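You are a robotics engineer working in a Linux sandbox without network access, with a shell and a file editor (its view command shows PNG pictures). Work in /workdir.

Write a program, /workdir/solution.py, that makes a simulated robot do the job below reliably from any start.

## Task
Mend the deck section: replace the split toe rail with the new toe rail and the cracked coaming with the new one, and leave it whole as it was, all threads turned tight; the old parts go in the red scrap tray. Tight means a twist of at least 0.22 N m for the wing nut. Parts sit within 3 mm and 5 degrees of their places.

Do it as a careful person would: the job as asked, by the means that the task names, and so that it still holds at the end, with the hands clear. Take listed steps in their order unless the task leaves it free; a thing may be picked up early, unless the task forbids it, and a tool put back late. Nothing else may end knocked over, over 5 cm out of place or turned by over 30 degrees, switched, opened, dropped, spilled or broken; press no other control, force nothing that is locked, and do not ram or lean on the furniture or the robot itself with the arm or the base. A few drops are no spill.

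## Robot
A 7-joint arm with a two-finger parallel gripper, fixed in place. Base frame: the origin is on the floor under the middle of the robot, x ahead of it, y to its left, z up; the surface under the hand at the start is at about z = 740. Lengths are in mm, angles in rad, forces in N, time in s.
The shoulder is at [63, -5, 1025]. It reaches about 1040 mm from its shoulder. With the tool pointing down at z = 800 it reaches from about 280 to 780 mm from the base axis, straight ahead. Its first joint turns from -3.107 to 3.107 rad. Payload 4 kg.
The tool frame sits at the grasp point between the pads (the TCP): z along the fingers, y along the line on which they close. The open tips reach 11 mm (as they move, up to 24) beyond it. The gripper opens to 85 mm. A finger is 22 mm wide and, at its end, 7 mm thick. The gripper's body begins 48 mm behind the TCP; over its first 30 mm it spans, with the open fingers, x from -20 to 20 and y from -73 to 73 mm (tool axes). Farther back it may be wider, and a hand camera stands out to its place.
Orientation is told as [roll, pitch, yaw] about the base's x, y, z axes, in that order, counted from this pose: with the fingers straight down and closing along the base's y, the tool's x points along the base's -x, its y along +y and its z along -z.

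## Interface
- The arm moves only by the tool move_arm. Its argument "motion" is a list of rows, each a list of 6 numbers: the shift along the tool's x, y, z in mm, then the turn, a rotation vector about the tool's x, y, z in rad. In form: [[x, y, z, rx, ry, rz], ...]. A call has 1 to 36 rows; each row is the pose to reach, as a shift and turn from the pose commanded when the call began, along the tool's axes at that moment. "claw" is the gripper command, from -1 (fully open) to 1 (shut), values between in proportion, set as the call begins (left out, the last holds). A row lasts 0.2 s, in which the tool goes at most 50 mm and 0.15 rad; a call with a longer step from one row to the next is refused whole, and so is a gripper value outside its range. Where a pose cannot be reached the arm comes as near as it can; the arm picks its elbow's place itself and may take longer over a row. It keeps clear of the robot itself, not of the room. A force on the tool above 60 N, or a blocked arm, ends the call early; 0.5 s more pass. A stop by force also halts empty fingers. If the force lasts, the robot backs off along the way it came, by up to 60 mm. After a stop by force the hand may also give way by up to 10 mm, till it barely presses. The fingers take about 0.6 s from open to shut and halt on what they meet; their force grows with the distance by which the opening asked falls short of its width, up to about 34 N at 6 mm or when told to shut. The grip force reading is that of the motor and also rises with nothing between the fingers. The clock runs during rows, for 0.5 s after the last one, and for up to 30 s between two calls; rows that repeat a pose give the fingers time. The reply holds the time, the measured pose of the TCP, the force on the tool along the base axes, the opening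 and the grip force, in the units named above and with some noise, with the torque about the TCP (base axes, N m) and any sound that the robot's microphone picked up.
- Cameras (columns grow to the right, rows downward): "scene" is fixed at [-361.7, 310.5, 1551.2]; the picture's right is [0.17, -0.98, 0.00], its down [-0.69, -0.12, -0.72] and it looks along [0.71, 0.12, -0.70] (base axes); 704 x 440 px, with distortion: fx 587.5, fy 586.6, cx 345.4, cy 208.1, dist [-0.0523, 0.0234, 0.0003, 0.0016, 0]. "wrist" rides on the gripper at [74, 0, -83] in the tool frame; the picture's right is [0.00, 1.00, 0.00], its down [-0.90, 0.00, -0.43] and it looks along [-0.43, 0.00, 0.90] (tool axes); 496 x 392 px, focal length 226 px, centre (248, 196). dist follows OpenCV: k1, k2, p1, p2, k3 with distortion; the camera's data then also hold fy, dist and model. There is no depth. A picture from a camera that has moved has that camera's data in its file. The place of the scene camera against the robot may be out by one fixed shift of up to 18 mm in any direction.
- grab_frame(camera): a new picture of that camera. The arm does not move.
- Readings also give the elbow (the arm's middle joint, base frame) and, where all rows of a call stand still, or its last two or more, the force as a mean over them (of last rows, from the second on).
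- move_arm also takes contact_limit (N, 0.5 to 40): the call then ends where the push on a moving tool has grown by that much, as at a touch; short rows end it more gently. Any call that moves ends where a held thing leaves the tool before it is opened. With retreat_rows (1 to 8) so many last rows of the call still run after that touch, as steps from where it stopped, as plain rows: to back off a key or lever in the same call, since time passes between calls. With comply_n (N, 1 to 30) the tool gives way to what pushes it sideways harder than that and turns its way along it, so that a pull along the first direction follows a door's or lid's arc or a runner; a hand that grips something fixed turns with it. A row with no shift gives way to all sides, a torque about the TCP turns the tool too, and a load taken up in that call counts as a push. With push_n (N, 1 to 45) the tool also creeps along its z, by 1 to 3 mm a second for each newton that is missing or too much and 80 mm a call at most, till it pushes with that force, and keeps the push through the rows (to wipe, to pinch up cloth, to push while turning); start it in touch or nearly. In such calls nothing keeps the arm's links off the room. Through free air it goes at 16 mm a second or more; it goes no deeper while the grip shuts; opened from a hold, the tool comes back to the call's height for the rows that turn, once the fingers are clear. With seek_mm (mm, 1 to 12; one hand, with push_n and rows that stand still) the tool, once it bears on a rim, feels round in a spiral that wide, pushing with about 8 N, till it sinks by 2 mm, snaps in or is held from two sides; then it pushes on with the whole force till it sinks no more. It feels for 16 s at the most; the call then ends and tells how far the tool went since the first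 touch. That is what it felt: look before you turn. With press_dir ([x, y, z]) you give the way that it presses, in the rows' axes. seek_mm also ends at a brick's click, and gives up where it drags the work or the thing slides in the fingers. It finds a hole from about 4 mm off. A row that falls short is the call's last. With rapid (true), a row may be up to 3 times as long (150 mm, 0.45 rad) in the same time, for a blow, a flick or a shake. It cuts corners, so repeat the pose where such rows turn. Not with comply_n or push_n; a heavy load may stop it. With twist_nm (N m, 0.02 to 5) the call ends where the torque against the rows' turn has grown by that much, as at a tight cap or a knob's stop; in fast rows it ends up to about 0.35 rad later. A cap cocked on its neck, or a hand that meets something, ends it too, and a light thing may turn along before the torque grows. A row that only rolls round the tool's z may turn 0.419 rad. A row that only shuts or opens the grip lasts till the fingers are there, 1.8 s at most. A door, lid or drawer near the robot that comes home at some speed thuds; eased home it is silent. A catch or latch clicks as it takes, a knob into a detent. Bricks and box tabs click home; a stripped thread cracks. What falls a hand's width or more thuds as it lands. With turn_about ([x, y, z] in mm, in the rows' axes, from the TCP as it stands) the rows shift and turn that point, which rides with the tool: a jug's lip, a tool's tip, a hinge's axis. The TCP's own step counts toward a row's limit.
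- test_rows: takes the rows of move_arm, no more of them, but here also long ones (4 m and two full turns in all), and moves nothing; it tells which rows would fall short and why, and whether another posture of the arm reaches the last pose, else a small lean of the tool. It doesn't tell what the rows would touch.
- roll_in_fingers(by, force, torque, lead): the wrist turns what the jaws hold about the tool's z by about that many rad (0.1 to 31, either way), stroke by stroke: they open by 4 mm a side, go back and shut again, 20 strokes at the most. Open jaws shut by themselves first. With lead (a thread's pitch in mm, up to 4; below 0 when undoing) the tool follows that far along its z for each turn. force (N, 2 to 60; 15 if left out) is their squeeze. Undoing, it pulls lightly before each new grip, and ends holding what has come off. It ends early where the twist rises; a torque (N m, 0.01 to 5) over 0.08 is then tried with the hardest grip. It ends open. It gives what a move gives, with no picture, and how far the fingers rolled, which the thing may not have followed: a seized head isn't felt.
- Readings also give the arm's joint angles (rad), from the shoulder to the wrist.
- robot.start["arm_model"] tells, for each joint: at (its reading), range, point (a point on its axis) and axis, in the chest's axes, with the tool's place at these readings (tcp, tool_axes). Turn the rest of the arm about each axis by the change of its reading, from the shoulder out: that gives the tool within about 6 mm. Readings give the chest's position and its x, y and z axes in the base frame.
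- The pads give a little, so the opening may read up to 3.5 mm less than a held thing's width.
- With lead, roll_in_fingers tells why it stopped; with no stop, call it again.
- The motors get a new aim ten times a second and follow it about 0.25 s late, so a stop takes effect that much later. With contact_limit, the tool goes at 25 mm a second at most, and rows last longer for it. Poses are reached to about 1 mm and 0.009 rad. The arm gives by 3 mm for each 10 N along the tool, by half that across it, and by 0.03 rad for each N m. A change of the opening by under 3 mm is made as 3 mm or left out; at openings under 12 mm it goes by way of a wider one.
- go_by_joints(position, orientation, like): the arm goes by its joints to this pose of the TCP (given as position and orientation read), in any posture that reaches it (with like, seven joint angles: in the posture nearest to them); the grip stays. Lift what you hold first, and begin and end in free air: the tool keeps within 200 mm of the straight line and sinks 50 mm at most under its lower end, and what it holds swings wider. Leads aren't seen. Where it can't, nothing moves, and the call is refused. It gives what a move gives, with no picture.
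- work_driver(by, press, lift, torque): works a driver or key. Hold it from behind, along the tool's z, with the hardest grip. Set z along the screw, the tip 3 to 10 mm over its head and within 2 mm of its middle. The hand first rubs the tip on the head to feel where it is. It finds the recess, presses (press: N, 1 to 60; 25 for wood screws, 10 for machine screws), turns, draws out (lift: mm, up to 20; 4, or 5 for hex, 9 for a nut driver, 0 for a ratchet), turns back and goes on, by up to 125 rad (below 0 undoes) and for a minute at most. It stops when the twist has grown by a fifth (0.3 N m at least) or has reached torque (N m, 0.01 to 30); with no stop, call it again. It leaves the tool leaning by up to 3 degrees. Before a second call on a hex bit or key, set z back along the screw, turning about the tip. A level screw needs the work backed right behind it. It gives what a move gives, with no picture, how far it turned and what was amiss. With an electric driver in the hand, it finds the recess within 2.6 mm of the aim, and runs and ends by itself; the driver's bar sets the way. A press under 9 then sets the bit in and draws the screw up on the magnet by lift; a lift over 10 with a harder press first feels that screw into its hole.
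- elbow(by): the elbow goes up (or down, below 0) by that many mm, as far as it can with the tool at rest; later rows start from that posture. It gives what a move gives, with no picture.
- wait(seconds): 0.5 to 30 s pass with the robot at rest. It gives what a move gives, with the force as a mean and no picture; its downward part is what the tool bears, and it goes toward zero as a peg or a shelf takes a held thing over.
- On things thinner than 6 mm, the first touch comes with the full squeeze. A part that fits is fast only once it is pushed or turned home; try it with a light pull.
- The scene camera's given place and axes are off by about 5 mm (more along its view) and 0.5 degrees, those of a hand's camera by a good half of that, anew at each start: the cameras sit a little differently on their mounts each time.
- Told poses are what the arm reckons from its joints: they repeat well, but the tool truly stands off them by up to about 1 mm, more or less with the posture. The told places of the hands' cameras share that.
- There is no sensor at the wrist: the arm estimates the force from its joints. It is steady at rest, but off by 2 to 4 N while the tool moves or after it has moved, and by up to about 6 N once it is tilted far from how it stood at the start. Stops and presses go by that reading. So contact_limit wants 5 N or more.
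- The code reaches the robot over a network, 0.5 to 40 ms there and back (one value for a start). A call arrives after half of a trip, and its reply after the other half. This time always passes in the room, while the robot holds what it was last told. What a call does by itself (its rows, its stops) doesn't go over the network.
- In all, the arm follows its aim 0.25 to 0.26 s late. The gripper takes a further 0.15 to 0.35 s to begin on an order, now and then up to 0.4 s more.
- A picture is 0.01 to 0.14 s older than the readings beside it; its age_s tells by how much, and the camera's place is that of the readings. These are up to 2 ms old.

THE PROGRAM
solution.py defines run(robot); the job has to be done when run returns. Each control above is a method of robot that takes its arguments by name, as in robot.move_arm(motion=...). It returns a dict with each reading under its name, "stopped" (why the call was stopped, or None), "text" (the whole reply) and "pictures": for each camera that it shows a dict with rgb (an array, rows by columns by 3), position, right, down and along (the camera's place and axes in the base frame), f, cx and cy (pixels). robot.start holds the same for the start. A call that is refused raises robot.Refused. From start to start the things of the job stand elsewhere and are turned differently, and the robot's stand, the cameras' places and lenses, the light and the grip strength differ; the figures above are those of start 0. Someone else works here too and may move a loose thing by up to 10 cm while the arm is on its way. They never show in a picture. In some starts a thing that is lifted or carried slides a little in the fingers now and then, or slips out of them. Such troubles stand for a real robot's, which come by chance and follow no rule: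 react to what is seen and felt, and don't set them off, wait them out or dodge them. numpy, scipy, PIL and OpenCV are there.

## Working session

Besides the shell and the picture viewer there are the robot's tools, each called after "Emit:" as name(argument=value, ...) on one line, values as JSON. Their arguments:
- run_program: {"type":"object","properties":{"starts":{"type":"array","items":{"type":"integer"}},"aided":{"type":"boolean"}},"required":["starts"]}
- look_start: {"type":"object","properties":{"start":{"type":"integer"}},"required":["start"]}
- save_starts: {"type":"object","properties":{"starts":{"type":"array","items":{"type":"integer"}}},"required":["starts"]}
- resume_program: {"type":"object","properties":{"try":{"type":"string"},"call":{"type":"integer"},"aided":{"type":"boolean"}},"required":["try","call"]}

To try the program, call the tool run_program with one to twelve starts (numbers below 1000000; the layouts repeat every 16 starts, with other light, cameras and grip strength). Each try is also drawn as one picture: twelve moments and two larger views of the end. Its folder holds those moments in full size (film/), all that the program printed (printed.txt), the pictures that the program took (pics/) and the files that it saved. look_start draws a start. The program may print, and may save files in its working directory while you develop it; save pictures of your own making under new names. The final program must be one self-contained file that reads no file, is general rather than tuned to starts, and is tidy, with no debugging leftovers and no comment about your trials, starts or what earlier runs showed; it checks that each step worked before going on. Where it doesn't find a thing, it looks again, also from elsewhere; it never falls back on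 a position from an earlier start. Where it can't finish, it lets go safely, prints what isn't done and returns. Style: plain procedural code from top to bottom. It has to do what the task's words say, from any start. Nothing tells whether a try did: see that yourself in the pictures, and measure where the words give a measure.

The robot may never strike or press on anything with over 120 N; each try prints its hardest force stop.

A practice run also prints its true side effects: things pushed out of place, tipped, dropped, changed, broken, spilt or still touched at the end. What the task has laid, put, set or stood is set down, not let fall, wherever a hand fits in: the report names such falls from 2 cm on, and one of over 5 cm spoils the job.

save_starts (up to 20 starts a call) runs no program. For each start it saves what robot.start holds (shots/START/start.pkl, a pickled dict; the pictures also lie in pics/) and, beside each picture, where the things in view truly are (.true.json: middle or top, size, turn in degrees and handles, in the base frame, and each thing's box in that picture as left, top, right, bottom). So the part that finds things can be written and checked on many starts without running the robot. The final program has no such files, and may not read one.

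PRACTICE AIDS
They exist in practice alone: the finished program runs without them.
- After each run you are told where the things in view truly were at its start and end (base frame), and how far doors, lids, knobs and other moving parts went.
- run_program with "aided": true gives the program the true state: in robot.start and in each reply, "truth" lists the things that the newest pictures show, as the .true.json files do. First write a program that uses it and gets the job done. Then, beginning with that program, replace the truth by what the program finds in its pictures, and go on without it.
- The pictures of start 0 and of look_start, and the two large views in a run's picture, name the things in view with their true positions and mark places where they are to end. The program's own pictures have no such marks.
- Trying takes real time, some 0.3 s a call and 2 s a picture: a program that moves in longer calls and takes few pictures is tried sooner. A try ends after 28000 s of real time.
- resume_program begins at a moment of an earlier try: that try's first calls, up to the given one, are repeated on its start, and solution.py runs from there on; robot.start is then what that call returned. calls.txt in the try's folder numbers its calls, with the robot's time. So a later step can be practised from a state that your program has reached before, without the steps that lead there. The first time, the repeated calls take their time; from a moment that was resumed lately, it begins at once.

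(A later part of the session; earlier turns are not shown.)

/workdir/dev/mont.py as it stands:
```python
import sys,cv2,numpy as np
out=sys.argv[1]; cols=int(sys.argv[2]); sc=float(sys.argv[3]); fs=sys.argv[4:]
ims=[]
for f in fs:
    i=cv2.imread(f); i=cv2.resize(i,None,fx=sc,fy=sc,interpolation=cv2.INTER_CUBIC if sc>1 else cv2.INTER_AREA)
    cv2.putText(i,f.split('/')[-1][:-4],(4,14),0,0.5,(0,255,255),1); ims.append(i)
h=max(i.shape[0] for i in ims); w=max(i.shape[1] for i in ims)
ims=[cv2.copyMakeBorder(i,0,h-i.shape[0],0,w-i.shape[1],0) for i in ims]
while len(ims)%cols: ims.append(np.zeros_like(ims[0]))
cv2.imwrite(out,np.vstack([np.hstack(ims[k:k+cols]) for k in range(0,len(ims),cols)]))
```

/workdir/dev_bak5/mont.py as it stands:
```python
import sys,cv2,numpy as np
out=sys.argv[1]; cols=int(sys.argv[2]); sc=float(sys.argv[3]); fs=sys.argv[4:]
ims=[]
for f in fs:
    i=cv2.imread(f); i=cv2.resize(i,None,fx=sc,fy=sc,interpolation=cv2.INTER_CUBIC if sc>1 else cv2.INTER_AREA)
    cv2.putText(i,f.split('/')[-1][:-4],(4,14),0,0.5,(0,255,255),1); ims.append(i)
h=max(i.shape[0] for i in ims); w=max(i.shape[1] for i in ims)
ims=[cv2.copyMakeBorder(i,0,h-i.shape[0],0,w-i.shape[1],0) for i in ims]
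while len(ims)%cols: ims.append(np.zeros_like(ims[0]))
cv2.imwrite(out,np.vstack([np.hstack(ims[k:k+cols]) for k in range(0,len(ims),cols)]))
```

Emit:
run_program(starts=[83,84,85,86,87,88,89,90,91,92,93,94])

```text
start 83: the program ran to its end; ended at 1482 s after 823 calls; force stops 0; side effects: none; picture: runs/051_start83/film.png
truly, at the start (base frame, mm): new toe rail middle [260.0, 457.0, 759.0], turned 37.0 degrees; sheet track middle [401.0, 260.0, 825.0], turned -45.0 degrees; new coaming middle [136.0, 624.0, 782.0], turned 57.0 degrees; coaming cap middle [479.0, 337.0, 872.0], turned -45.0 degrees; wing nut middle [330.0, 330.0, 840.0], turned -45.0 degrees; wing nut middle [472.0, 189.0, 840.0], turned -45.0 degrees; wing nut middle [408.0, 408.0, 888.0], turned -45.0 degrees; wing nut middle [549.0, 267.0, 888.0], turned -45.0 degrees; split toe rail middle [401.0, 260.0, 801.0], turned -45.0 degrees; cracked coaming middle [479.0, 337.0, 824.0], turned -45.0 degrees; red scrap tray top [689.0, 103.0, 744.0], turned -45.0 degrees
truly, at the end (base frame, mm): new toe rail middle [401.0, 260.0, 801.0], turned -45.0 degrees; sheet track middle [401.0, 260.0, 825.0], turned -45.0 degrees; new coaming middle [479.0, 337.0, 824.0], turned 135.0 degrees; coaming cap middle [478.0, 338.0, 872.0], turned -45.0 degrees; wing nut middle [330.0, 330.0, 840.0], turned 86.0 degrees; wing nut middle [472.0, 189.0, 840.0], turned -91.0 degrees; wing nut middle [408.0, 408.0, 888.0], turned 89.0 degrees; wing nut middle [549.0, 267.0, 888.0], turned 90.0 degrees; split toe rail middle [664.0, 127.0, 763.0], turned 45.0 degrees; cracked coaming middle [715.0, 76.0, 786.0], turned -135.0 degrees; red scrap tray top [689.0, 103.0, 744.0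], turned -45.0 degrees; red scrap tray middle [689.0, 103.0, 757.0], turned -45.0 degrees
The deck section is mended.

start 84: the program ran to its end; ended at 1545 s after 825 calls; force stops 0; side effects: none; picture: runs/051_start84/film.png
truly, at the start (base frame, mm): new toe rail middle [181.0, 524.0, 759.0], turned -52.0 degrees; sheet track middle [401.0, 401.0, 825.0], turned -45.0 degrees; new coaming middle [302.0, 805.0, 782.0], turned 89.0 degrees; coaming cap middle [479.0, 479.0, 872.0], turned -45.0 degrees; wing nut middle [330.0, 472.0, 840.0], turned -45.0 degrees; wing nut middle [472.0, 330.0, 840.0], turned -45.0 degrees; wing nut middle [408.0, 549.0, 888.0], turned -45.0 degrees; wing nut middle [549.0, 408.0, 888.0], turned -45.0 degrees; split toe rail middle [401.0, 401.0, 801.0], turned -45.0 degrees; cracked coaming middle [479.0, 479.0, 824.0], turned -45.0 degrees; red scrap tray top [689.0, 244.0, 744.0], turned -45.0 degrees
truly, at the end (base frame, mm): new toe rail middle [402.0, 401.0, 801.0], turned -45.0 degrees; sheet track middle [402.0, 401.0, 825.0], turned -45.0 degrees; new coaming middle [479.0, 478.0, 824.0], turned 135.0 degrees; coaming cap middle [479.0, 478.0, 872.0], turned -45.0 degrees; wing nut middle [330.0, 472.0, 840.0], turned -89.0 degrees; wing nut middle [472.0, 330.0, 840.0], turned -90.0 degrees; wing nut middle [408.0, 549.0, 888.0], turned 96.0 degrees; wing nut middle [549.0, 408.0, 888.0], turned -83.0 degrees; split toe rail middle [664.0, 269.0, 763.0], turned -135.0 degrees; cracked coaming middle [716.0, 221.0, 786.0], turned -135.0 degrees; red scrap tray top [689.0, 244.0, 744.0], turned -45.0 degrees; red scrap tray middle [689.0, 244.0, 757.0], turned -45.0 degrees
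Trouble: the wing nut 4 slipped out of the fingers.
The deck section is mended.

start 85: the program ran to its end; ended at 1529 s after 859 calls; force stops 0; side effects: none; picture: runs/051_start85/film.png
truly, at the start (base frame, mm): new toe rail middle [254.0, 566.0, 759.0], turned 43.0 degrees; sheet track middle [401.0, 330.0, 825.0], turned -45.0 degrees; new coaming middle [195.0, 698.0, 782.0], turned 78.0 degrees; coaming cap middle [479.0, 408.0, 872.0], turned -45.0 degrees; wing nut middle [330.0, 401.0, 840.0], turned -45.0 degrees; wing nut middle [472.0, 260.0, 840.0], turned -45.0 degrees; wing nut middle [408.0, 479.0, 888.0], turned -45.0 degrees; wing nut middle [549.0, 337.0, 888.0], turned -45.0 degrees; split toe rail middle [401.0, 330.0, 801.0], turned -45.0 degrees; cracked coaming middle [479.0, 408.0, 824.0], turned -45.0 degrees; red scrap tray top [689.0, 173.0, 744.0], turned -45.0 degrees
truly, at the end (base frame, mm): new toe rail middle [401.0, 331.0, 801.0], turned -45.0 degrees; sheet track middle [400.0, 331.0, 825.0], turned -45.0 degrees; new coaming middle [479.0, 408.0, 824.0], turned 135.0 degrees; coaming cap middle [478.0, 409.0, 872.0], turned -45.0 degrees; wing nut middle [330.0, 401.0, 840.0], turned 84.0 degrees; wing nut middle [472.0, 260.0, 840.0], turned 92.0 degrees; wing nut middle [408.0, 479.0, 888.0], turned 92.0 degrees; wing nut middle [549.0, 337.0, 888.0], turned 89.0 degrees; split toe rail middle [664.0, 198.0, 763.0], turned -135.0 degrees; cracked coaming middle [714.0, 147.0, 786.0], turned -135.0 degrees; red scrap tray top [689.0, 173.0, 744.0], turned -45.0 degrees; red scrap tray middle [689.0, 173.0, 757.0], turned -45.0 degrees
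Trouble: the wing nut 2 is not where it seemed to be.
The deck section is mended.

start 86: the program ran to its end; ended at 1491 s after 829 calls; force stops 0; side effects: none; picture: runs/051_start86/film.png
truly, at the start (base frame, mm): new toe rail middle [247.0, 580.0, 759.0], turned 31.0 degrees; sheet track middle [401.0, 330.0, 825.0], turned -45.0 degrees; new coaming middle [274.0, 756.0, 782.0], turned 50.0 degrees; coaming cap middle [479.0, 408.0, 872.0], turned -45.0 degrees; wing nut middle [330.0, 401.0, 840.0], turned -45.0 degrees; wing nut middle [472.0, 260.0, 840.0], turned -45.0 degrees; wing nut middle [408.0, 479.0, 888.0], turned -45.0 degrees; wing nut middle [549.0, 337.0, 888.0], turned -45.0 degrees; split toe rail middle [401.0, 330.0, 801.0], turned -45.0 degrees; cracked coaming middle [479.0, 408.0, 824.0], turned -45.0 degrees; red scrap tray top [689.0, 173.0, 744.0], turned -45.0 degrees; red scrap tray middle [689.0, 173.0, 757.0], turned -45.0 degrees
truly, at the end (base frame, mm): new toe rail middle [400.0, 331.0, 801.0], turned -45.0 degrees; sheet track middle [400.0, 331.0, 825.0], turned -45.0 degrees; new coaming middle [479.0, 408.0, 824.0], turned 135.0 degrees; coaming cap middle [478.0, 408.0, 872.0], turned -45.0 degrees; wing nut middle [330.0, 401.0, 840.0], turned 88.0 degrees; wing nut middle [472.0, 260.0, 840.0], turned 92.0 degrees; wing nut middle [408.0, 479.0, 888.0], turned 90.0 degrees; wing nut middle [549.0, 337.0, 888.0], turned 88.0 degrees; split toe rail middle [665.0, 199.0, 763.0], turned -135.0 degrees; cracked coaming middle [716.0, 149.0, 786.0], turned -135.0 degrees; red scrap tray top [689.0, 173.0, 744.0], turned -45.0 degrees; red scrap tray middle [689.0, 173.0, 757.0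], turned -45.0 degrees
Trouble: the cracked coaming is not where it seemed to be.
The deck section is mended.

start 87: the program ran to its end; ended at 531 s after 305 calls; force stops 0; side effects: none; picture: runs/051_start87/film.png
truly, at the start (base frame, mm): new toe rail middle [358.0, 515.0, 759.0], turned 23.0 degrees; sheet track middle [472.0, 260.0, 825.0], turned -45.0 degrees; new coaming middle [208.0, 603.0, 782.0], turned -156.0 degrees; coaming cap middle [549.0, 337.0, 872.0], turned -45.0 degrees; wing nut middle [401.0, 330.0, 840.0], turned -45.0 degrees; wing nut middle [542.0, 189.0, 840.0], turned -45.0 degrees; wing nut middle [479.0, 408.0, 888.0], turned -45.0 degrees; wing nut middle [620.0, 267.0, 888.0], turned -45.0 degrees; split toe rail middle [472.0, 260.0, 801.0], turned -45.0 degrees; cracked coaming middle [549.0, 337.0, 824.0], turned -45.0 degrees; red scrap tray top [760.0, 103.0, 744.0], turned -45.0 degrees
truly, at the end (base frame, mm): new toe rail middle [446.0, 617.0, 759.0], turned 135.0 degrees; sheet track middle [408.0, 197.0, 745.0], turned -45.0 degrees; new coaming middle [208.0, 603.0, 782.0], turned -156.0 degrees; coaming cap middle [549.0, 337.0, 872.0], turned -45.0 degrees; wing nut middle [560.0, 461.0, 751.0], turned 112.0 degrees; wing nut middle [672.0, 348.0, 751.0], turned 112.0 degrees; wing nut middle [479.0, 408.0, 888.0], turned -45.0 degrees; wing nut middle [620.0, 267.0, 888.0], turned -45.0 degrees; split toe rail middle [735.0, 129.0, 763.0], turned 45.0 degrees; cracked coaming middle [549.0, 337.0, 824.0], turned -45.0 degrees; red scrap tray top [760.0, 103.0, 744.0], turned -45.0 degrees
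Trouble: the sheet track slipped out of the fingers.
Trouble: the new toe rail does not go over its studs.
Trouble: something is in the way under the new toe rail.
Trouble: something is in the way under the new toe rail.
Trouble: something is in the way under the new toe rail.
Trouble: something is in the way under the new toe rail.
Trouble: something is in the way under the new toe rail.
Not done: fit the new toe rail.
Not done: put the sheet track back.
Not done: screw the wing nut 1 on tight.
Not done: screw the wing nut 2 on tight.
Not done: take off the wing nut 3.
Not done: take off the wing nut 4.
Not done: take off the coaming cap.
Not done: put the cracked coaming in the tray.
Not done: fit the new coaming.
Not done: put the coaming cap back.
Not done: screw the wing nut 3 on tight.
Not done: screw the wing nut 4 on tight.
Not done: see that the split toe rail is in the tray.
Not done: see that the cracked coaming is in the tray.

start 88: the program ran to its end; ended at 355 s after 194 calls; force stops 0; side effects: none; picture: runs/051_start88/film.png
truly, at the start (base frame, mm): new toe rail middle [325.0, 671.0, 759.0], turned 38.0 degrees; sheet track middle [366.0, 366.0, 825.0], turned -45.0 degrees; new coaming middle [218.0, 755.0, 782.0], turned 23.0 degrees; coaming cap middle [443.0, 443.0, 872.0], turned -45.0 degrees; wing nut middle [295.0, 436.0, 840.0], turned -45.0 degrees; wing nut middle [436.0, 295.0, 840.0], turned -45.0 degrees; wing nut middle [373.0, 514.0, 888.0], turned -45.0 degrees; wing nut middle [514.0, 373.0, 888.0], turned -45.0 degrees; split toe rail middle [366.0, 366.0, 801.0], turned -45.0 degrees; cracked coaming middle [443.0, 443.0, 824.0], turned -45.0 degrees; red scrap tray top [654.0, 209.0, 744.0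], turned -45.0 degrees
truly, at the end (base frame, mm): new toe rail middle [325.0, 671.0, 759.0], turned 38.0 degrees; sheet track middle [366.0, 366.0, 825.0], turned -45.0 degrees; new coaming middle [218.0, 755.0, 782.0], turned 23.0 degrees; coaming cap middle [443.0, 443.0, 872.0], turned -45.0 degrees; wing nut middle [177.0, 529.0, 751.0], turned 112.0 degrees; wing nut middle [566.0, 455.0, 751.0], turned 112.0 degrees; wing nut middle [373.0, 514.0, 888.0], turned -45.0 degrees; wing nut middle [514.0, 373.0, 888.0], turned -45.0 degrees; split toe rail middle [366.0, 366.0, 801.0], turned -45.0 degrees; cracked coaming middle [443.0, 443.0, 824.0], turned -45.0 degrees; red scrap tray top [654.0, 209.0, 744.0], turned -45.0 degrees
Trouble: the arm was stopped on its way: out of reach.
Trouble: the arm was stopped on its way: out of reach.
Trouble: the arm was stopped on its way: out of reach.
Trouble: the arm was stopped on its way: out of reach.
Trouble: the arm was stopped on its way: out of reach.
Trouble: the arm was stopped on its way: out of reach.
Trouble: the arm was stopped on its way: out of reach.
Trouble: the arm was stopped on its way: out of reach.
Not done: take off the sheet track.
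Not done: put the split toe rail in the tray.
Not done: fit the new toe rail.
Not done: put the sheet track back.
Not done: screw the wing nut 1 on tight.
Not done: screw the wing nut 2 on tight.
Not done: take off the wing nut 3.
Not done: take off the wing nut 4.
Not done: take off the coaming cap.
Not done: put the cracked coaming in the tray.
Not done: fit the new coaming.
Not done: put the coaming cap back.
Not done: screw the wing nut 3 on tight.
Not done: screw the wing nut 4 on tight.
Not done: see that the split toe rail is in the tray.
Not done: see that the cracked coaming is in the tray.

start 89: the program ran to its end; ended at 1490 s after 829 calls; force stops 0; side effects: none; picture: runs/051_start89/film.png
truly, at the start (base frame, mm): new toe rail middle [406.0, 532.0, 759.0], turned 44.0 degrees; sheet track middle [507.0, 295.0, 825.0], turned -45.0 degrees; new coaming middle [350.0, 617.0, 782.0], turned -135.0 degrees; coaming cap middle [585.0, 373.0, 872.0], turned -45.0 degrees; wing nut middle [436.0, 366.0, 840.0], turned -45.0 degrees; wing nut middle [578.0, 224.0, 840.0], turned -45.0 degrees; wing nut middle [514.0, 443.0, 888.0], turned -45.0 degrees; wing nut middle [655.0, 302.0, 888.0], turned -45.0 degrees; split toe rail middle [507.0, 295.0, 801.0], turned -45.0 degrees; cracked coaming middle [585.0, 373.0, 824.0], turned -45.0 degrees; red scrap tray top [795.0, 138.0, 744.0], turned -45.0 degrees
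truly, at the end (base frame, mm): new toe rail middle [507.0, 295.0, 801.0], turned -45.0 degrees; sheet track middle [508.0, 294.0, 825.0], turned -45.0 degrees; new coaming middle [586.0, 372.0, 824.0], turned 135.0 degrees; coaming cap middle [585.0, 373.0, 872.0], turned -45.0 degrees; wing nut middle [436.0, 366.0, 840.0], turned 95.0 degrees; wing nut middle [578.0, 224.0, 840.0], turned -85.0 degrees; wing nut middle [514.0, 443.0, 888.0], turned 90.0 degrees; wing nut middle [655.0, 302.0, 888.0], turned 99.0 degrees; split toe rail middle [771.0, 165.0, 763.0], turned 45.0 degrees; cracked coaming middle [821.0, 113.0, 786.0], turned 46.0 degrees; red scrap tray top [796.0, 138.0, 744.0], turned -45.0 degrees
The deck section is mended.

start 90: the program ran to its end; ended at 1529 s after 841 calls; force stops 0; side effects: none; picture: runs/051_start90/film.png
truly, at the start (base frame, mm): new toe rail middle [200.0, 607.0, 759.0], turned 55.0 degrees; sheet track middle [330.0, 401.0, 825.0], turned -45.0 degrees; new coaming middle [175.0, 765.0, 782.0], turned 54.0 degrees; coaming cap middle [408.0, 479.0, 872.0], turned -45.0 degrees; wing nut middle [260.0, 472.0, 840.0], turned -45.0 degrees; wing nut middle [401.0, 330.0, 840.0], turned -45.0 degrees; wing nut middle [337.0, 549.0, 888.0], turned -45.0 degrees; wing nut middle [479.0, 408.0, 888.0], turned -45.0 degrees; split toe rail middle [330.0, 401.0, 801.0], turned -45.0 degrees; cracked coaming middle [408.0, 479.0, 824.0], turned -45.0 degrees; red scrap tray top [619.0, 244.0, 744.0], turned -45.0 degrees
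truly, at the end (base frame, mm): new toe rail middle [331.0, 401.0, 801.0], turned 135.0 degrees; sheet track middle [331.0, 401.0, 825.0], turned -45.0 degrees; new coaming middle [409.0, 478.0, 824.0], turned 135.0 degrees; coaming cap middle [409.0, 478.0, 872.0], turned -45.0 degrees; wing nut middle [260.0, 472.0, 840.0], turned 85.0 degrees; wing nut middle [401.0, 330.0, 840.0], turned -95.0 degrees; wing nut middle [337.0, 549.0, 888.0], turned 92.0 degrees; wing nut middle [479.0, 408.0, 888.0], turned -88.0 degrees; split toe rail middle [592.0, 270.0, 763.0], turned -135.0 degrees; cracked coaming middle [643.0, 220.0, 786.0], turned -135.0 degrees; red scrap tray top [619.0, 244.0, 744.0], turned -45.0 degrees; red scrap tray middle [619.0, 244.0, 757.0], turned -45.0 degrees
The deck section is mended.

start 91: the program ran to its end; ended at 1534 s after 826 calls; force stops 0; side effects: none; picture: runs/051_start91/film.png
truly, at the start (base frame, mm): new toe rail middle [371.0, 610.0, 759.0], turned 37.0 degrees; sheet track middle [436.0, 366.0, 825.0], turned -45.0 degrees; new coaming middle [221.0, 778.0, 782.0], turned -72.0 degrees; coaming cap middle [514.0, 443.0, 872.0], turned -45.0 degrees; wing nut middle [366.0, 436.0, 840.0], turned -45.0 degrees; wing nut middle [507.0, 295.0, 840.0], turned -45.0 degrees; wing nut middle [443.0, 514.0, 888.0], turned -45.0 degrees; wing nut middle [585.0, 373.0, 888.0], turned -45.0 degrees; split toe rail middle [436.0, 366.0, 801.0], turned -45.0 degrees; cracked coaming middle [514.0, 443.0, 824.0], turned -45.0 degrees; red scrap tray top [725.0, 209.0, 744.0], turned -45.0 degrees
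truly, at the end (base frame, mm): new toe rail middle [437.0, 366.0, 801.0], turned -45.0 degrees; sheet track middle [437.0, 365.0, 825.0], turned -45.0 degrees; new coaming middle [514.0, 443.0, 824.0], turned -45.0 degrees; coaming cap middle [514.0, 444.0, 872.0], turned -45.0 degrees; wing nut middle [366.0, 436.0, 840.0], turned 90.0 degrees; wing nut middle [507.0, 295.0, 840.0], turned -86.0 degrees; wing nut middle [443.0, 514.0, 888.0], turned 93.0 degrees; wing nut middle [585.0, 373.0, 888.0], turned 96.0 degrees; split toe rail middle [699.0, 234.0, 763.0], turned -135.0 degrees; cracked coaming middle [751.0, 184.0, 786.0], turned -135.0 degrees; red scrap tray top [725.0, 209.0, 744.0], turned -45.0 degrees; red scrap tray middle [725.0, 209.0, 757.0], turned -45.0 degrees
The deck section is mended.

start 92: the program ran to its end; ended at 1502 s after 844 calls; force stops 0; side effects: none; picture: runs/051_start92/film.png
truly, at the start (base frame, mm): new toe rail middle [373.0, 539.0, 759.0], turned 50.0 degrees; sheet track middle [401.0, 260.0, 825.0], turned -45.0 degrees; new coaming middle [231.0, 674.0, 782.0], turned -174.0 degrees; coaming cap middle [479.0, 337.0, 872.0], turned -45.0 degrees; wing nut middle [330.0, 330.0, 840.0], turned -45.0 degrees; wing nut middle [472.0, 189.0, 840.0], turned -45.0 degrees; wing nut middle [408.0, 408.0, 888.0], turned -45.0 degrees; wing nut middle [549.0, 267.0, 888.0], turned -45.0 degrees; split toe rail middle [401.0, 260.0, 801.0], turned -45.0 degrees; cracked coaming middle [479.0, 337.0, 824.0], turned -45.0 degrees; red scrap tray top [689.0, 103.0, 744.0], turned -45.0 degrees
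truly, at the end (base frame, mm): new toe rail middle [401.0, 260.0, 801.0], turned -45.0 degrees; sheet track middle [400.0, 260.0, 825.0], turned -45.0 degrees; new coaming middle [479.0, 337.0, 824.0], turned 135.0 degrees; coaming cap middle [479.0, 338.0, 872.0], turned -45.0 degrees; wing nut middle [330.0, 330.0, 840.0], turned 86.0 degrees; wing nut middle [472.0, 189.0, 840.0], turned -85.0 degrees; wing nut middle [408.0, 408.0, 888.0], turned 88.0 degrees; wing nut middle [549.0, 267.0, 888.0], turned -87.0 degrees; split toe rail middle [663.0, 127.0, 763.0], turned 45.0 degrees; cracked coaming middle [715.0, 77.0, 786.0], turned -135.0 degrees; red scrap tray top [689.0, 103.0, 744.0], turned -45.0 degrees; red scrap tray middle [689.0, 103.0, 757.0], turned -45.0 degrees
Trouble: the new coaming slipped out of the fingers.
The deck section is mended.

start 93: the program ran to its end; ended at 1489 s after 805 calls; force stops 0; side effects: none; picture: runs/051_start93/film.png
truly, at the start (base frame, mm): new toe rail middle [336.0, 603.0, 759.0], turned -136.0 degrees; sheet track middle [401.0, 330.0, 825.0], turned -45.0 degrees; new coaming middle [246.0, 697.0, 782.0], turned 61.0 degrees; coaming cap middle [479.0, 408.0, 872.0], turned -45.0 degrees; wing nut middle [330.0, 401.0, 840.0], turned -45.0 degrees; wing nut middle [472.0, 260.0, 840.0], turned -45.0 degrees; wing nut middle [408.0, 479.0, 888.0], turned -45.0 degrees; wing nut middle [549.0, 337.0, 888.0], turned -45.0 degrees; split toe rail middle [401.0, 330.0, 801.0], turned -45.0 degrees; cracked coaming middle [479.0, 408.0, 824.0], turned -45.0 degrees; red scrap tray top [689.0, 173.0, 744.0], turned -45.0 degrees
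truly, at the end (base frame, mm): new toe rail middle [400.0, 331.0, 801.0], turned 135.0 degrees; sheet track middle [400.0, 331.0, 825.0], turned -45.0 degrees; new coaming middle [479.0, 408.0, 824.0], turned 135.0 degrees; coaming cap middle [478.0, 409.0, 872.0], turned -45.0 degrees; wing nut middle [330.0, 401.0, 840.0], turned -83.0 degrees; wing nut middle [472.0, 260.0, 840.0], turned 92.0 degrees; wing nut middle [408.0, 479.0, 888.0], turned -86.0 degrees; wing nut middle [549.0, 337.0, 888.0], turned -85.0 degrees; split toe rail middle [665.0, 199.0, 763.0], turned -135.0 degrees; cracked coaming middle [715.0, 148.0, 786.0], turned -135.0 degrees; red scrap tray top [689.0, 173.0, 744.0], turned -45.0 degrees; red scrap tray middle [689.0, 173.0, 757.0], turned -45.0 degrees
The deck section is mended.

start 94: the program ran to its end; ended at 1507 s after 823 calls; force stops 0; side effects: none; picture: runs/051_start94/film.png
truly, at the start (base frame, mm): new toe rail middle [368.0, 573.0, 759.0], turned 55.0 degrees; sheet track middle [472.0, 260.0, 825.0], turned -45.0 degrees; new coaming middle [248.0, 620.0, 782.0], turned 41.0 degrees; coaming cap middle [549.0, 337.0, 872.0], turned -45.0 degrees; wing nut middle [401.0, 330.0, 840.0], turned -45.0 degrees; wing nut middle [542.0, 189.0, 840.0], turned -45.0 degrees; wing nut middle [479.0, 408.0, 888.0], turned -45.0 degrees; wing nut middle [620.0, 267.0, 888.0], turned -45.0 degrees; split toe rail middle [472.0, 260.0, 801.0], turned -45.0 degrees; cracked coaming middle [549.0, 337.0, 824.0], turned -45.0 degrees; red scrap tray top [760.0, 103.0, 744.0], turned -45.0 degrees
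truly, at the end (base frame, mm): new toe rail middle [472.0, 260.0, 801.0], turned 135.0 degrees; sheet track middle [472.0, 259.0, 825.0], turned -45.0 degrees; new coaming middle [550.0, 338.0, 824.0], turned -45.0 degrees; coaming cap middle [549.0, 338.0, 872.0], turned -45.0 degrees; wing nut middle [401.0, 330.0, 840.0], turned 93.0 degrees; wing nut middle [542.0, 189.0, 840.0], turned -91.0 degrees; wing nut middle [479.0, 408.0, 888.0], turned 84.0 degrees; wing nut middle [620.0, 267.0, 888.0], turned 99.0 degrees; split toe rail middle [735.0, 129.0, 763.0], turned 45.0 degrees; cracked coaming middle [786.0, 79.0, 786.0], turned 45.0 degrees; red scrap tray top [760.0, 103.0, 744.0], turned -45.0 degrees
The deck section is mended.
```

View /workdir/runs/051_start87/film.png

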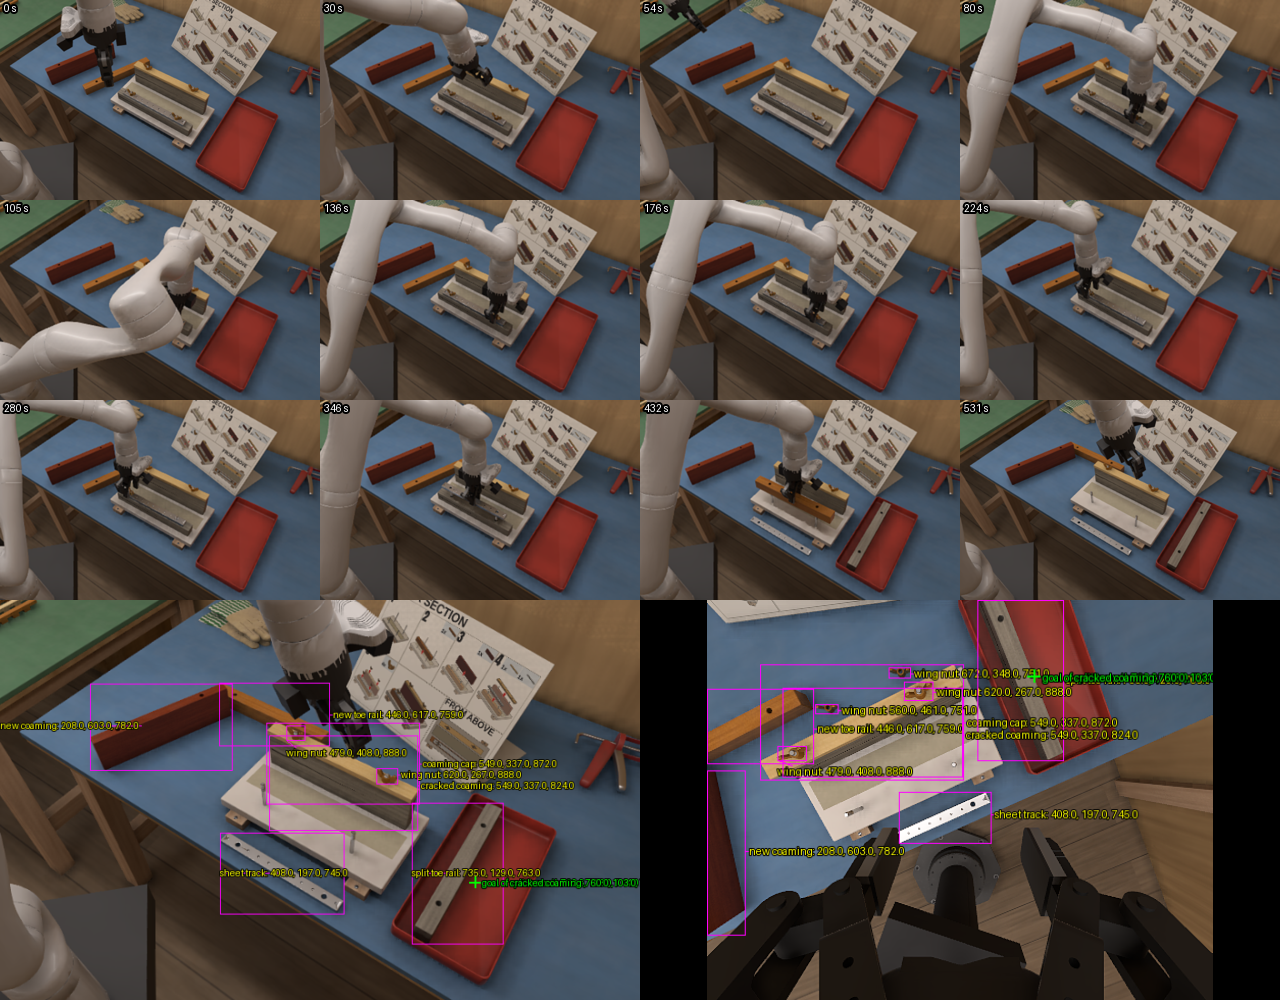

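```bash
cd /workdir; ls runs/051_start87 runs/051_start87/pics | tr '\n' ' '; echo; sed -n 225,305p runs/051_start87/calls.txt | cut -c1-150; cat /tmp/o61.py
```

```text
runs/051_start87: calls.txt film film.png pics printed.txt solution.py  runs/051_start87/pics: 000_scene.json 000_scene.png 000_wrist.json 000_wrist.png 005_wrist.json 005_wrist.png 009_wrist.json 009_wrist.png 012_wrist.json 012_wrist.png 016_wrist.json 016_wrist.png 019_wrist.json 019_wrist.png 023_wrist.json 023_wrist.png 027_wrist.json 027_wrist.png 031_wrist.json 031_wrist.png 035_wrist.json 035_wrist.png 038_wrist.json 038_wrist.png 127_wrist.json 127_wrist.png 206_wrist.json 206_wrist.png 209_wrist.json 209_wrist.png 213_wrist.json 213_wrist.png 220_wrist.json 220_wrist.png 227_wrist.json 227_wrist.png 230_wrist.json 230_wrist.png 233_wrist.json 233_wrist.png 237_wrist.json 237_wrist.png 241_wrist.json 241_wrist.png 244_wrist.json 244_wrist.png 250_wrist.json 250_wrist.png 256_wrist.json 256_wrist.png 259_wrist.json 259_wrist.png 263_wrist.json 263_wrist.png 271_wrist.json 271_wrist.png 274_wrist.json 274_wrist.png 278_wrist.json 278_wrist.png 284_wrist.json 284_wrist.png 288_wrist.json 288_wrist.png 297_wrist.json 297_wrist.png 307_wrist.json 307_wrist.png 314_wrist.json 314_wrist.png 321_wrist.json 321_wrist.png 329_wrist.json 329_wrist.png 336_wrist.json 336_wrist.png 
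225 402.9 s grab_frame
226 403.6 s move_arm
227 407.8 s move_arm
228 408.9 s move_arm
229 409.7 s move_arm
230 411.5 s move_arm
231 412.2 s move_arm
232 412.3 s grab_frame
233 415.9 s move_arm
234 416.6 s move_arm
235 416.6 s grab_frame
236 418.1 s move_arm
237 419.8 s move_arm
238 420.5 s move_arm
239 420.5 s grab_frame
240 421.3 s move_arm
241 423.4 s move_arm
242 425.2 s move_arm
243 426.1 s move_arm
244 426.8 s move_arm
245 426.8 s grab_frame
246 432.0 s move_arm
247 432.7 s move_arm
248 432.7 s grab_frame
249 433.4 s move_arm
250 434.1 s move_arm
251 436.8 s move_arm
252 439.5 s move_arm
253 440.6 s move_arm
254 442.0 s move_arm
255 443.3 s move_arm
256 444.0 s move_arm
257 444.0 s grab_frame
258 444.7 s move_arm
259 445.4 s move_arm
260 448.1 s move_arm
261 450.9 s move_arm
262 452.1 s move_arm
263 453.5 s move_arm
264 459.3 s move_arm
265 460.0 s move_arm
266 460.0 s grab_frame
267 460.9 s move_arm
268 462.6 s move_arm
269 463.9 s move_arm
270 464.6 s move_arm
271 466.8 s move_arm
272 467.5 s move_arm
273 467.5 s grab_frame
274 468.2 s move_arm
275 469.9 s move_arm
276 471.1 s move_arm
277 471.9 s move_arm
278 478.2 s move_arm
279 478.9 s move_arm
280 478.9 s grab_frame
281 479.8 s move_arm
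282 486.8 s move_arm
283 488.0 s move_arm
284 489.4 s move_arm
285 493.2 s move_arm
286 493.9 s move_arm
287 494.0 s grab_frame
288 495.4 s move_arm
289 502.4 s move_arm
290 503.6 s move_arm
291 505.1 s move_arm
292 508.1 s move_arm
293 508.8 s move_arm
294 508.8 s grab_frame
295 510.5 s move_arm
296 517.5 s move_arm
297 518.8 s move_arm
298 519.5 s move_arm
299 521.2 s move_arm
300 522.5 s move_arm
301 523.2 s move_arm
302 524.4 s move_arm
303 525.3 s move_arm
304 526.6 s elbow
305 531.0 s move_arm
exec(open('/workdir/dev/off.py').read())
import json
from PIL import Image
def pic(run, n):
    d = json.load(open(f'/workdir/runs/{run}/pics/{n:03d}_wrist.json'))
    d['rgb'] = np.array(Image.open(f'/workdir/runs/{run}/pics/{n:03d}_wrist.png').convert('RGB'))
    return d
R='047_start61'
S.update(mount=np.zeros(6), clutter=np.full(MAP_SHAPE, TABLE), table=np.ones(MAP_SHAPE, np.uint8), held=None, rested={}, fallen=set())
D = frame([401.2,330.2,761], turned(-PI/4)) @ frame([0,57,0])
set_deck(D)
close=[make_view(pic(R,n),85) for n in (16,19,23,27)]
print(fit(close,[DECK]+DECK_PARTS,LEVEL,np.r_[3,3,7,[0.006]*3],(10,8,6,4,3,2,2)), S['mount'])
set_deck(PLACES[DECK])
PLACES[TRAY]=frame([689,173,757.5],turned(-PI/4)); PLACES[NEW_RAIL]=seat(NEW_RAIL); PLACES[OLD_RAIL]=frame([664,199,763],turned(-3*PI/4))
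PLACES[NEW_COAMING]=frame([246,697,782],turned(np.radians(61)))
```

```bash
cd /workdir; tail -32 runs/051_start88/calls.txt | cut -c1-200; ls runs/051_start88/pics | tail -8
```

```text
163 320.1 s move_arm
164 323.3 s elbow
165 326.3 s move_arm
166 327.0 s move_arm
167 329.6 s move_arm
168 330.7 s move_arm
169 331.4 s move_arm
170 335.9 s move_arm
171 336.6 s move_arm
172 336.6 s grab_frame
173 337.7 s move_arm
174 338.8 s move_arm
175 339.5 s move_arm
176 340.4 s move_arm
177 341.5 s move_arm
178 342.2 s move_arm
179 343.0 s move_arm
180 343.9 s move_arm
181 344.6 s move_arm
182 345.4 s move_arm
183 346.4 s move_arm
184 347.1 s move_arm
185 347.9 s move_arm
186 348.6 s move_arm
187 349.4 s move_arm
188 350.2 s move_arm
189 350.9 s move_arm
190 351.6 s move_arm
191 352.4 s move_arm
192 353.1 s move_arm
193 353.8 s move_arm
194 354.6 s move_arm
036_wrist.json
036_wrist.png
039_wrist.json
039_wrist.png
128_wrist.json
128_wrist.png
208_wrist.json
208_wrist.png
```

```bash
cd /workdir; P=runs/051_start87/pics; python dev/mont.py /tmp/m.png 3 1 $P/271_wrist.png $P/274_wrist.png $P/278_wrist.png $P/284_wrist.png $P/288_wrist.png $P/297_wrist.png $P/307_wrist.png $P/314_wrist.png $P/321_wrist.png; cat $P/284_wrist.json | tr -d ' \n'; echo; cat dev/harness.py; cat dev/off.py
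```

```text
{"position":[437.4,548.6,882.0],"right":[0.3805,-0.9248,-0.0003],"down":[-0.8345,-0.3435,0.4308],"along":[-0.3986,-0.1637,-0.9025],"f":225.8,"cx":248.0,"cy":196.0,"age_s":0.049}

import pickle, time, traceback, functools, os
np.set_printoptions(precision=1, suppress=True, linewidth=220)
DEV = dict(calls=0, truth={}, depth=0, t=0, views=[])
def log(*a):
    if 'f' not in DEV: DEV['f'] = open('log.txt', 'w')
    print(f"{DEV['calls']:4d} {DEV['t']:6.0f} " + ' ' * DEV['depth'], *a, file=DEV['f'], flush=True)
class Spy:
    def __init__(self, robot): self.r = robot; self.start = robot.start; self.Refused = robot.Refused
    def __getattr__(self, k):
        def call(**kw):
            DEV['calls'] += 1
            r = getattr(self.r, k)(**kw); DEV['t'] = r.get('t', DEV['t']); DEV['reply'] = r
            if 'truth' in r: DEV['truth'] = r['truth']
            DEV.setdefault('arm', []).append((DEV['calls'], k, r.get('t'), r.get('position'), r.get('orientation'), r.get('joint angles'), r.get('elbow'), r.get('force'), r.get('gripper_width')))
            if k == 'grab_frame': DEV['pic'] = r['pictures']['wrist']
            if k == 'test_rows': return r
            extra = [l for l in r['text'].split('\n') if any(w in l for w in ('sound', 'short', 'thud', 'crack', 'click'))]
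            if r['stopped'] and 'as much' not in r['stopped'] or extra: log('!', k, (r['stopped'] or '')[:70], r['position'], 'w', r['gripper_width'], [e[:110] for e in extra])
            return r
        return call
def truth_error(name):
    if name not in PLACES: return 'gone'
    key = 'wing nut' if name in NUTS else 'red scrap tray' if name == TRAY else name
    ts = [t for t in DEV['truth'] if t['name'] == key and 'centre' in t]
    F = PLACES[name]
    own = np.linalg.inv(PLACES[DECK]) @ F if DECK in PLACES else F
    s = f"at {own[:3,3]} yaw {np.degrees(heading(own[:,0])):.0f} up {F[2,2]:.2f}"
    if not ts: return s
    t = min(ts, key=lambda t: np.linalg.norm(F[:3,3] - t['centre']))
    return s + f" err {F[:3,:3].T @ (F[:3,3] - t['centre'])} {np.degrees(wrap(heading(F[:,0]) - np.radians(t['yaw']), PI)):.1f} tilt {t['tilt']}"
def traced(fn, show=None, enter=False):
    f = globals()[fn]
    @functools.wraps(f)
    def g(*a, **k):
        names = [x for x in a if isinstance(x, str)] + [x[0] for x in a if isinstance(x, list) and x and isinstance(x[0], str)] or [S.get('held')]
        if enter: log('>', fn, names[0])
        DEV['depth'] += enter; t0 = time.process_time()
        try: r = f(*a, **k)
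        finally: DEV['depth'] -= enter
        if show: log(fn, names[0], show(r, names[0]), f'[{time.process_time() - t0:.1f}s]' if time.process_time() - t0 > 3 else '')
        return r
    globals()[fn] = g
_make_view = make_view
def make_view(picture, opening):
    DEV['views'].append(dict(call=DEV['calls'], pic=picture, width=opening, truth=DEV['truth'], places=dict(PLACES), sizes=dict(SIZES), mount=S['mount'], tint=S.get('table tint'), held=S.get('held')))
    return _make_view(picture, opening)
_fit = fit
for fn in ('fit', 'fit_nut'): traced(fn, lambda r, n: f"q {r:.2f} {truth_error(n)}")
_cih = check_in_hand
def check_in_hand():
    global fit
    Q = []; keep, fit = fit, lambda *a, **k: Q.append(_fit(*a, **k)) or Q[-1]
    try: r = _cih()
    finally: fit = keep
    log('in hand', S['held'], r, f"n {len(Q)} q {max(Q):.2f} {truth_error(S['held'])}"); return r
_fit_tumbled = fit_tumbled
def fit_tumbled(views, name, near):
    global fit
    t0 = time.process_time(); keep, fit = fit, _fit
    try: r = _fit_tumbled(views, name, near)
    finally: fit = keep
    log('NOTE tumbled', name, len(views), f"Q {r:.2f} side {on_side(name)} {truth_error(name)} {time.process_time() - t0:.0f}s"); return r
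traced('plan_grasp', lambda r, n: r and f"shift {r[0][:3,3]} lean {pose_at(PLACES[n] @ r[0])[4]:.2f} open {r[2]} twist {wrist_twist(pose_at(PLACES[n] @ r[0])):.1f} {wrist_twist(pose_at(r[3] @ r[0])):.1f} endlean {pose_at(r[3] @ r[0])[4]:.2f}")
traced('lower', lambda r, n: f"short {r:.1f} w {S['width']} {'touch' if S['stopped'] else ''} " + (truth_error(n) if n else ''))
traced('align_deck', lambda r, n: f"{S['felt'][n]} {PLACES[DECK][:2,3]} {np.degrees(heading(PLACES[DECK][:,0])):.2f}")
traced('tighten', lambda r, n: truth_error(n))
traced('free_spots', lambda r, n: f"{len(r)} {r and (np.linalg.inv(PLACES[DECK]) @ r[0])[:2,3]}")
traced('find_deck', lambda r, n: f"{S['mount'][:3]} {np.degrees(S['mount'][3:])} {truth_error(CAP)}")
_send = send
def send(poses, *a, **k):
    r = _send(poses, *a, **k)
    if S['stopped'] == 'out of reach': log('NOTE fell short', poses[-1], S['now'], np.array(S['joints']), DEV['reply']['force'])
    return r
_sink = sink_onto
def sink_onto(*a):
    c = DEV['calls']; r = _sink(*a)
    if DEV['calls'] - c > 2: log('NOTE probes', (DEV['calls'] - c + 1) // 3, r, S['held'])
    return r
for fn in TRACE: traced(fn, enter=True)
_do_step = attempt
def attempt(step, *names, **k):
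    if k: return _do_step(step, *names, **k)
    name = names[0]
    DEV['step'] = DEV.get('step', -1) + 1
    if DEV['step'] < DEV.get('skip', 0): return True
    if DEV['step'] >= STOP_AT: raise SystemExit
    pickle.dump((DEV['calls'], {**{k: v for k, v in S.items() if k not in ('robot',)}, 'sizes': dict(SIZES)}, dict(PLACES)), open(f"step{DEV['step']:02d}.pkl", 'wb'))
    log('=== STEP', DEV['step'], step.__name__, name)
    return _do_step(step, name)
_print = print
def print(*a, **k):
    if 'file' not in k: log('SAID', *a, S.get('width'))
    _print(*a, **k)
_run, _begin = run, begin
def run(robot):
    global survey, begin
    if RESUME:
        DEV['calls'], s, p = pickle.load(open(f'/workdir/runs/{RESUME[0]}/step{RESUME[1]:02d}.pkl', 'rb')); DEV['skip'] = RESUME[1]
        def begin(r): _begin(r); aim, now = S['aim'], S['now']; S.update(s); PLACES.update(p); SIZES.update(s.get('sizes', {}))
        def survey(): pass
    try: _run(Spy(robot))
    except SystemExit: pass
    except Exception: log(traceback.format_exc()); print('CRASH', traceback.format_exc()[-100:])
    finally:
        pickle.dump(DEV.get('arm'), open('arm.pkl', 'wb'))
        if KEEP: pickle.dump(DEV['views'], open('views.pkl', 'wb'))
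import pickle, time, sys, glob
for f in sorted(glob.glob('/workdir/dev/[a-h]_*.py')): exec(open(f).read())
SIZES.update({name: np.array(shape, float) for name, shape in SHAPES.items()})
np.set_printoptions(precision=2, suppress=True, linewidth=200)
def views(run): return {v['call']: v for v in pickle.load(open((glob.glob(f'/workdir/runs/{run}/views.pkl') or glob.glob(f'/workdir/runs/{run}*/views.pkl'))[0], 'rb'))}
def restore(v):
    PLACES.clear(); PLACES.update(v['places']); S['mount'] = v['mount']; S['held'] = v['held']; SIZES.update(v.get('sizes', {})); S.setdefault('clutter', np.full(MAP_SHAPE, TABLE)); S.setdefault('table', np.ones(MAP_SHAPE, np.uint8))
    if v['tint'] is not None: S['table tint'] = v['tint']
    return make_view(v['pic'], v['width'])
def draw(v, view, names, z=2):
    im = cv2.resize(np.ascontiguousarray(v['pic']['rgb'][..., ::-1]), None, fx=z, fy=z, interpolation=cv2.INTER_CUBIC)
    for n in names:
        P = moved(PLACES[n], np.vstack(nut_pieces()) if n in NUTS else outline(n)[:, :3])
        if n not in NUTS: P = P[in_sight(view, P)]
        for x, y in (project(view, P) if len(P) else []): cv2.circle(im, (int(round(z*x+z/2-.5)), int(round(z*y+z/2-.5))), 1, (0,255,0), -1)
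    cv2.putText(im, str(v['call']), (4,14), 0, .5, (0,255,255), 1)
    return im
def show(ims, cols):
    while len(ims) % cols: ims.append(0*ims[0])
    cv2.imwrite('/tmp/m.png', np.vstack([np.hstack(ims[k:k+cols]) for k in range(0, len(ims), cols)]))
def true_frame(v, name):
    key = 'wing nut' if name in NUTS else 'red scrap tray' if name == TRAY else name
    t = min([t for t in v['truth'] if t['name'] == key and 'centre' in t], key=lambda t: np.linalg.norm(PLACES[name][:3,3] - t['centre']))
    return frame(t['centre'], turned(np.radians(t['yaw'])))
def state(run, step):
    c, s, p = pickle.load(open(glob.glob(f'/workdir/runs/{run}*/step{step:02d}.pkl')[0], 'rb')); S.update(s); SIZES.update(s.get('sizes', {})); PLACES.clear(); PLACES.update(p)
def own(F): return np.linalg.inv(PLACES[DECK]) @ F
```

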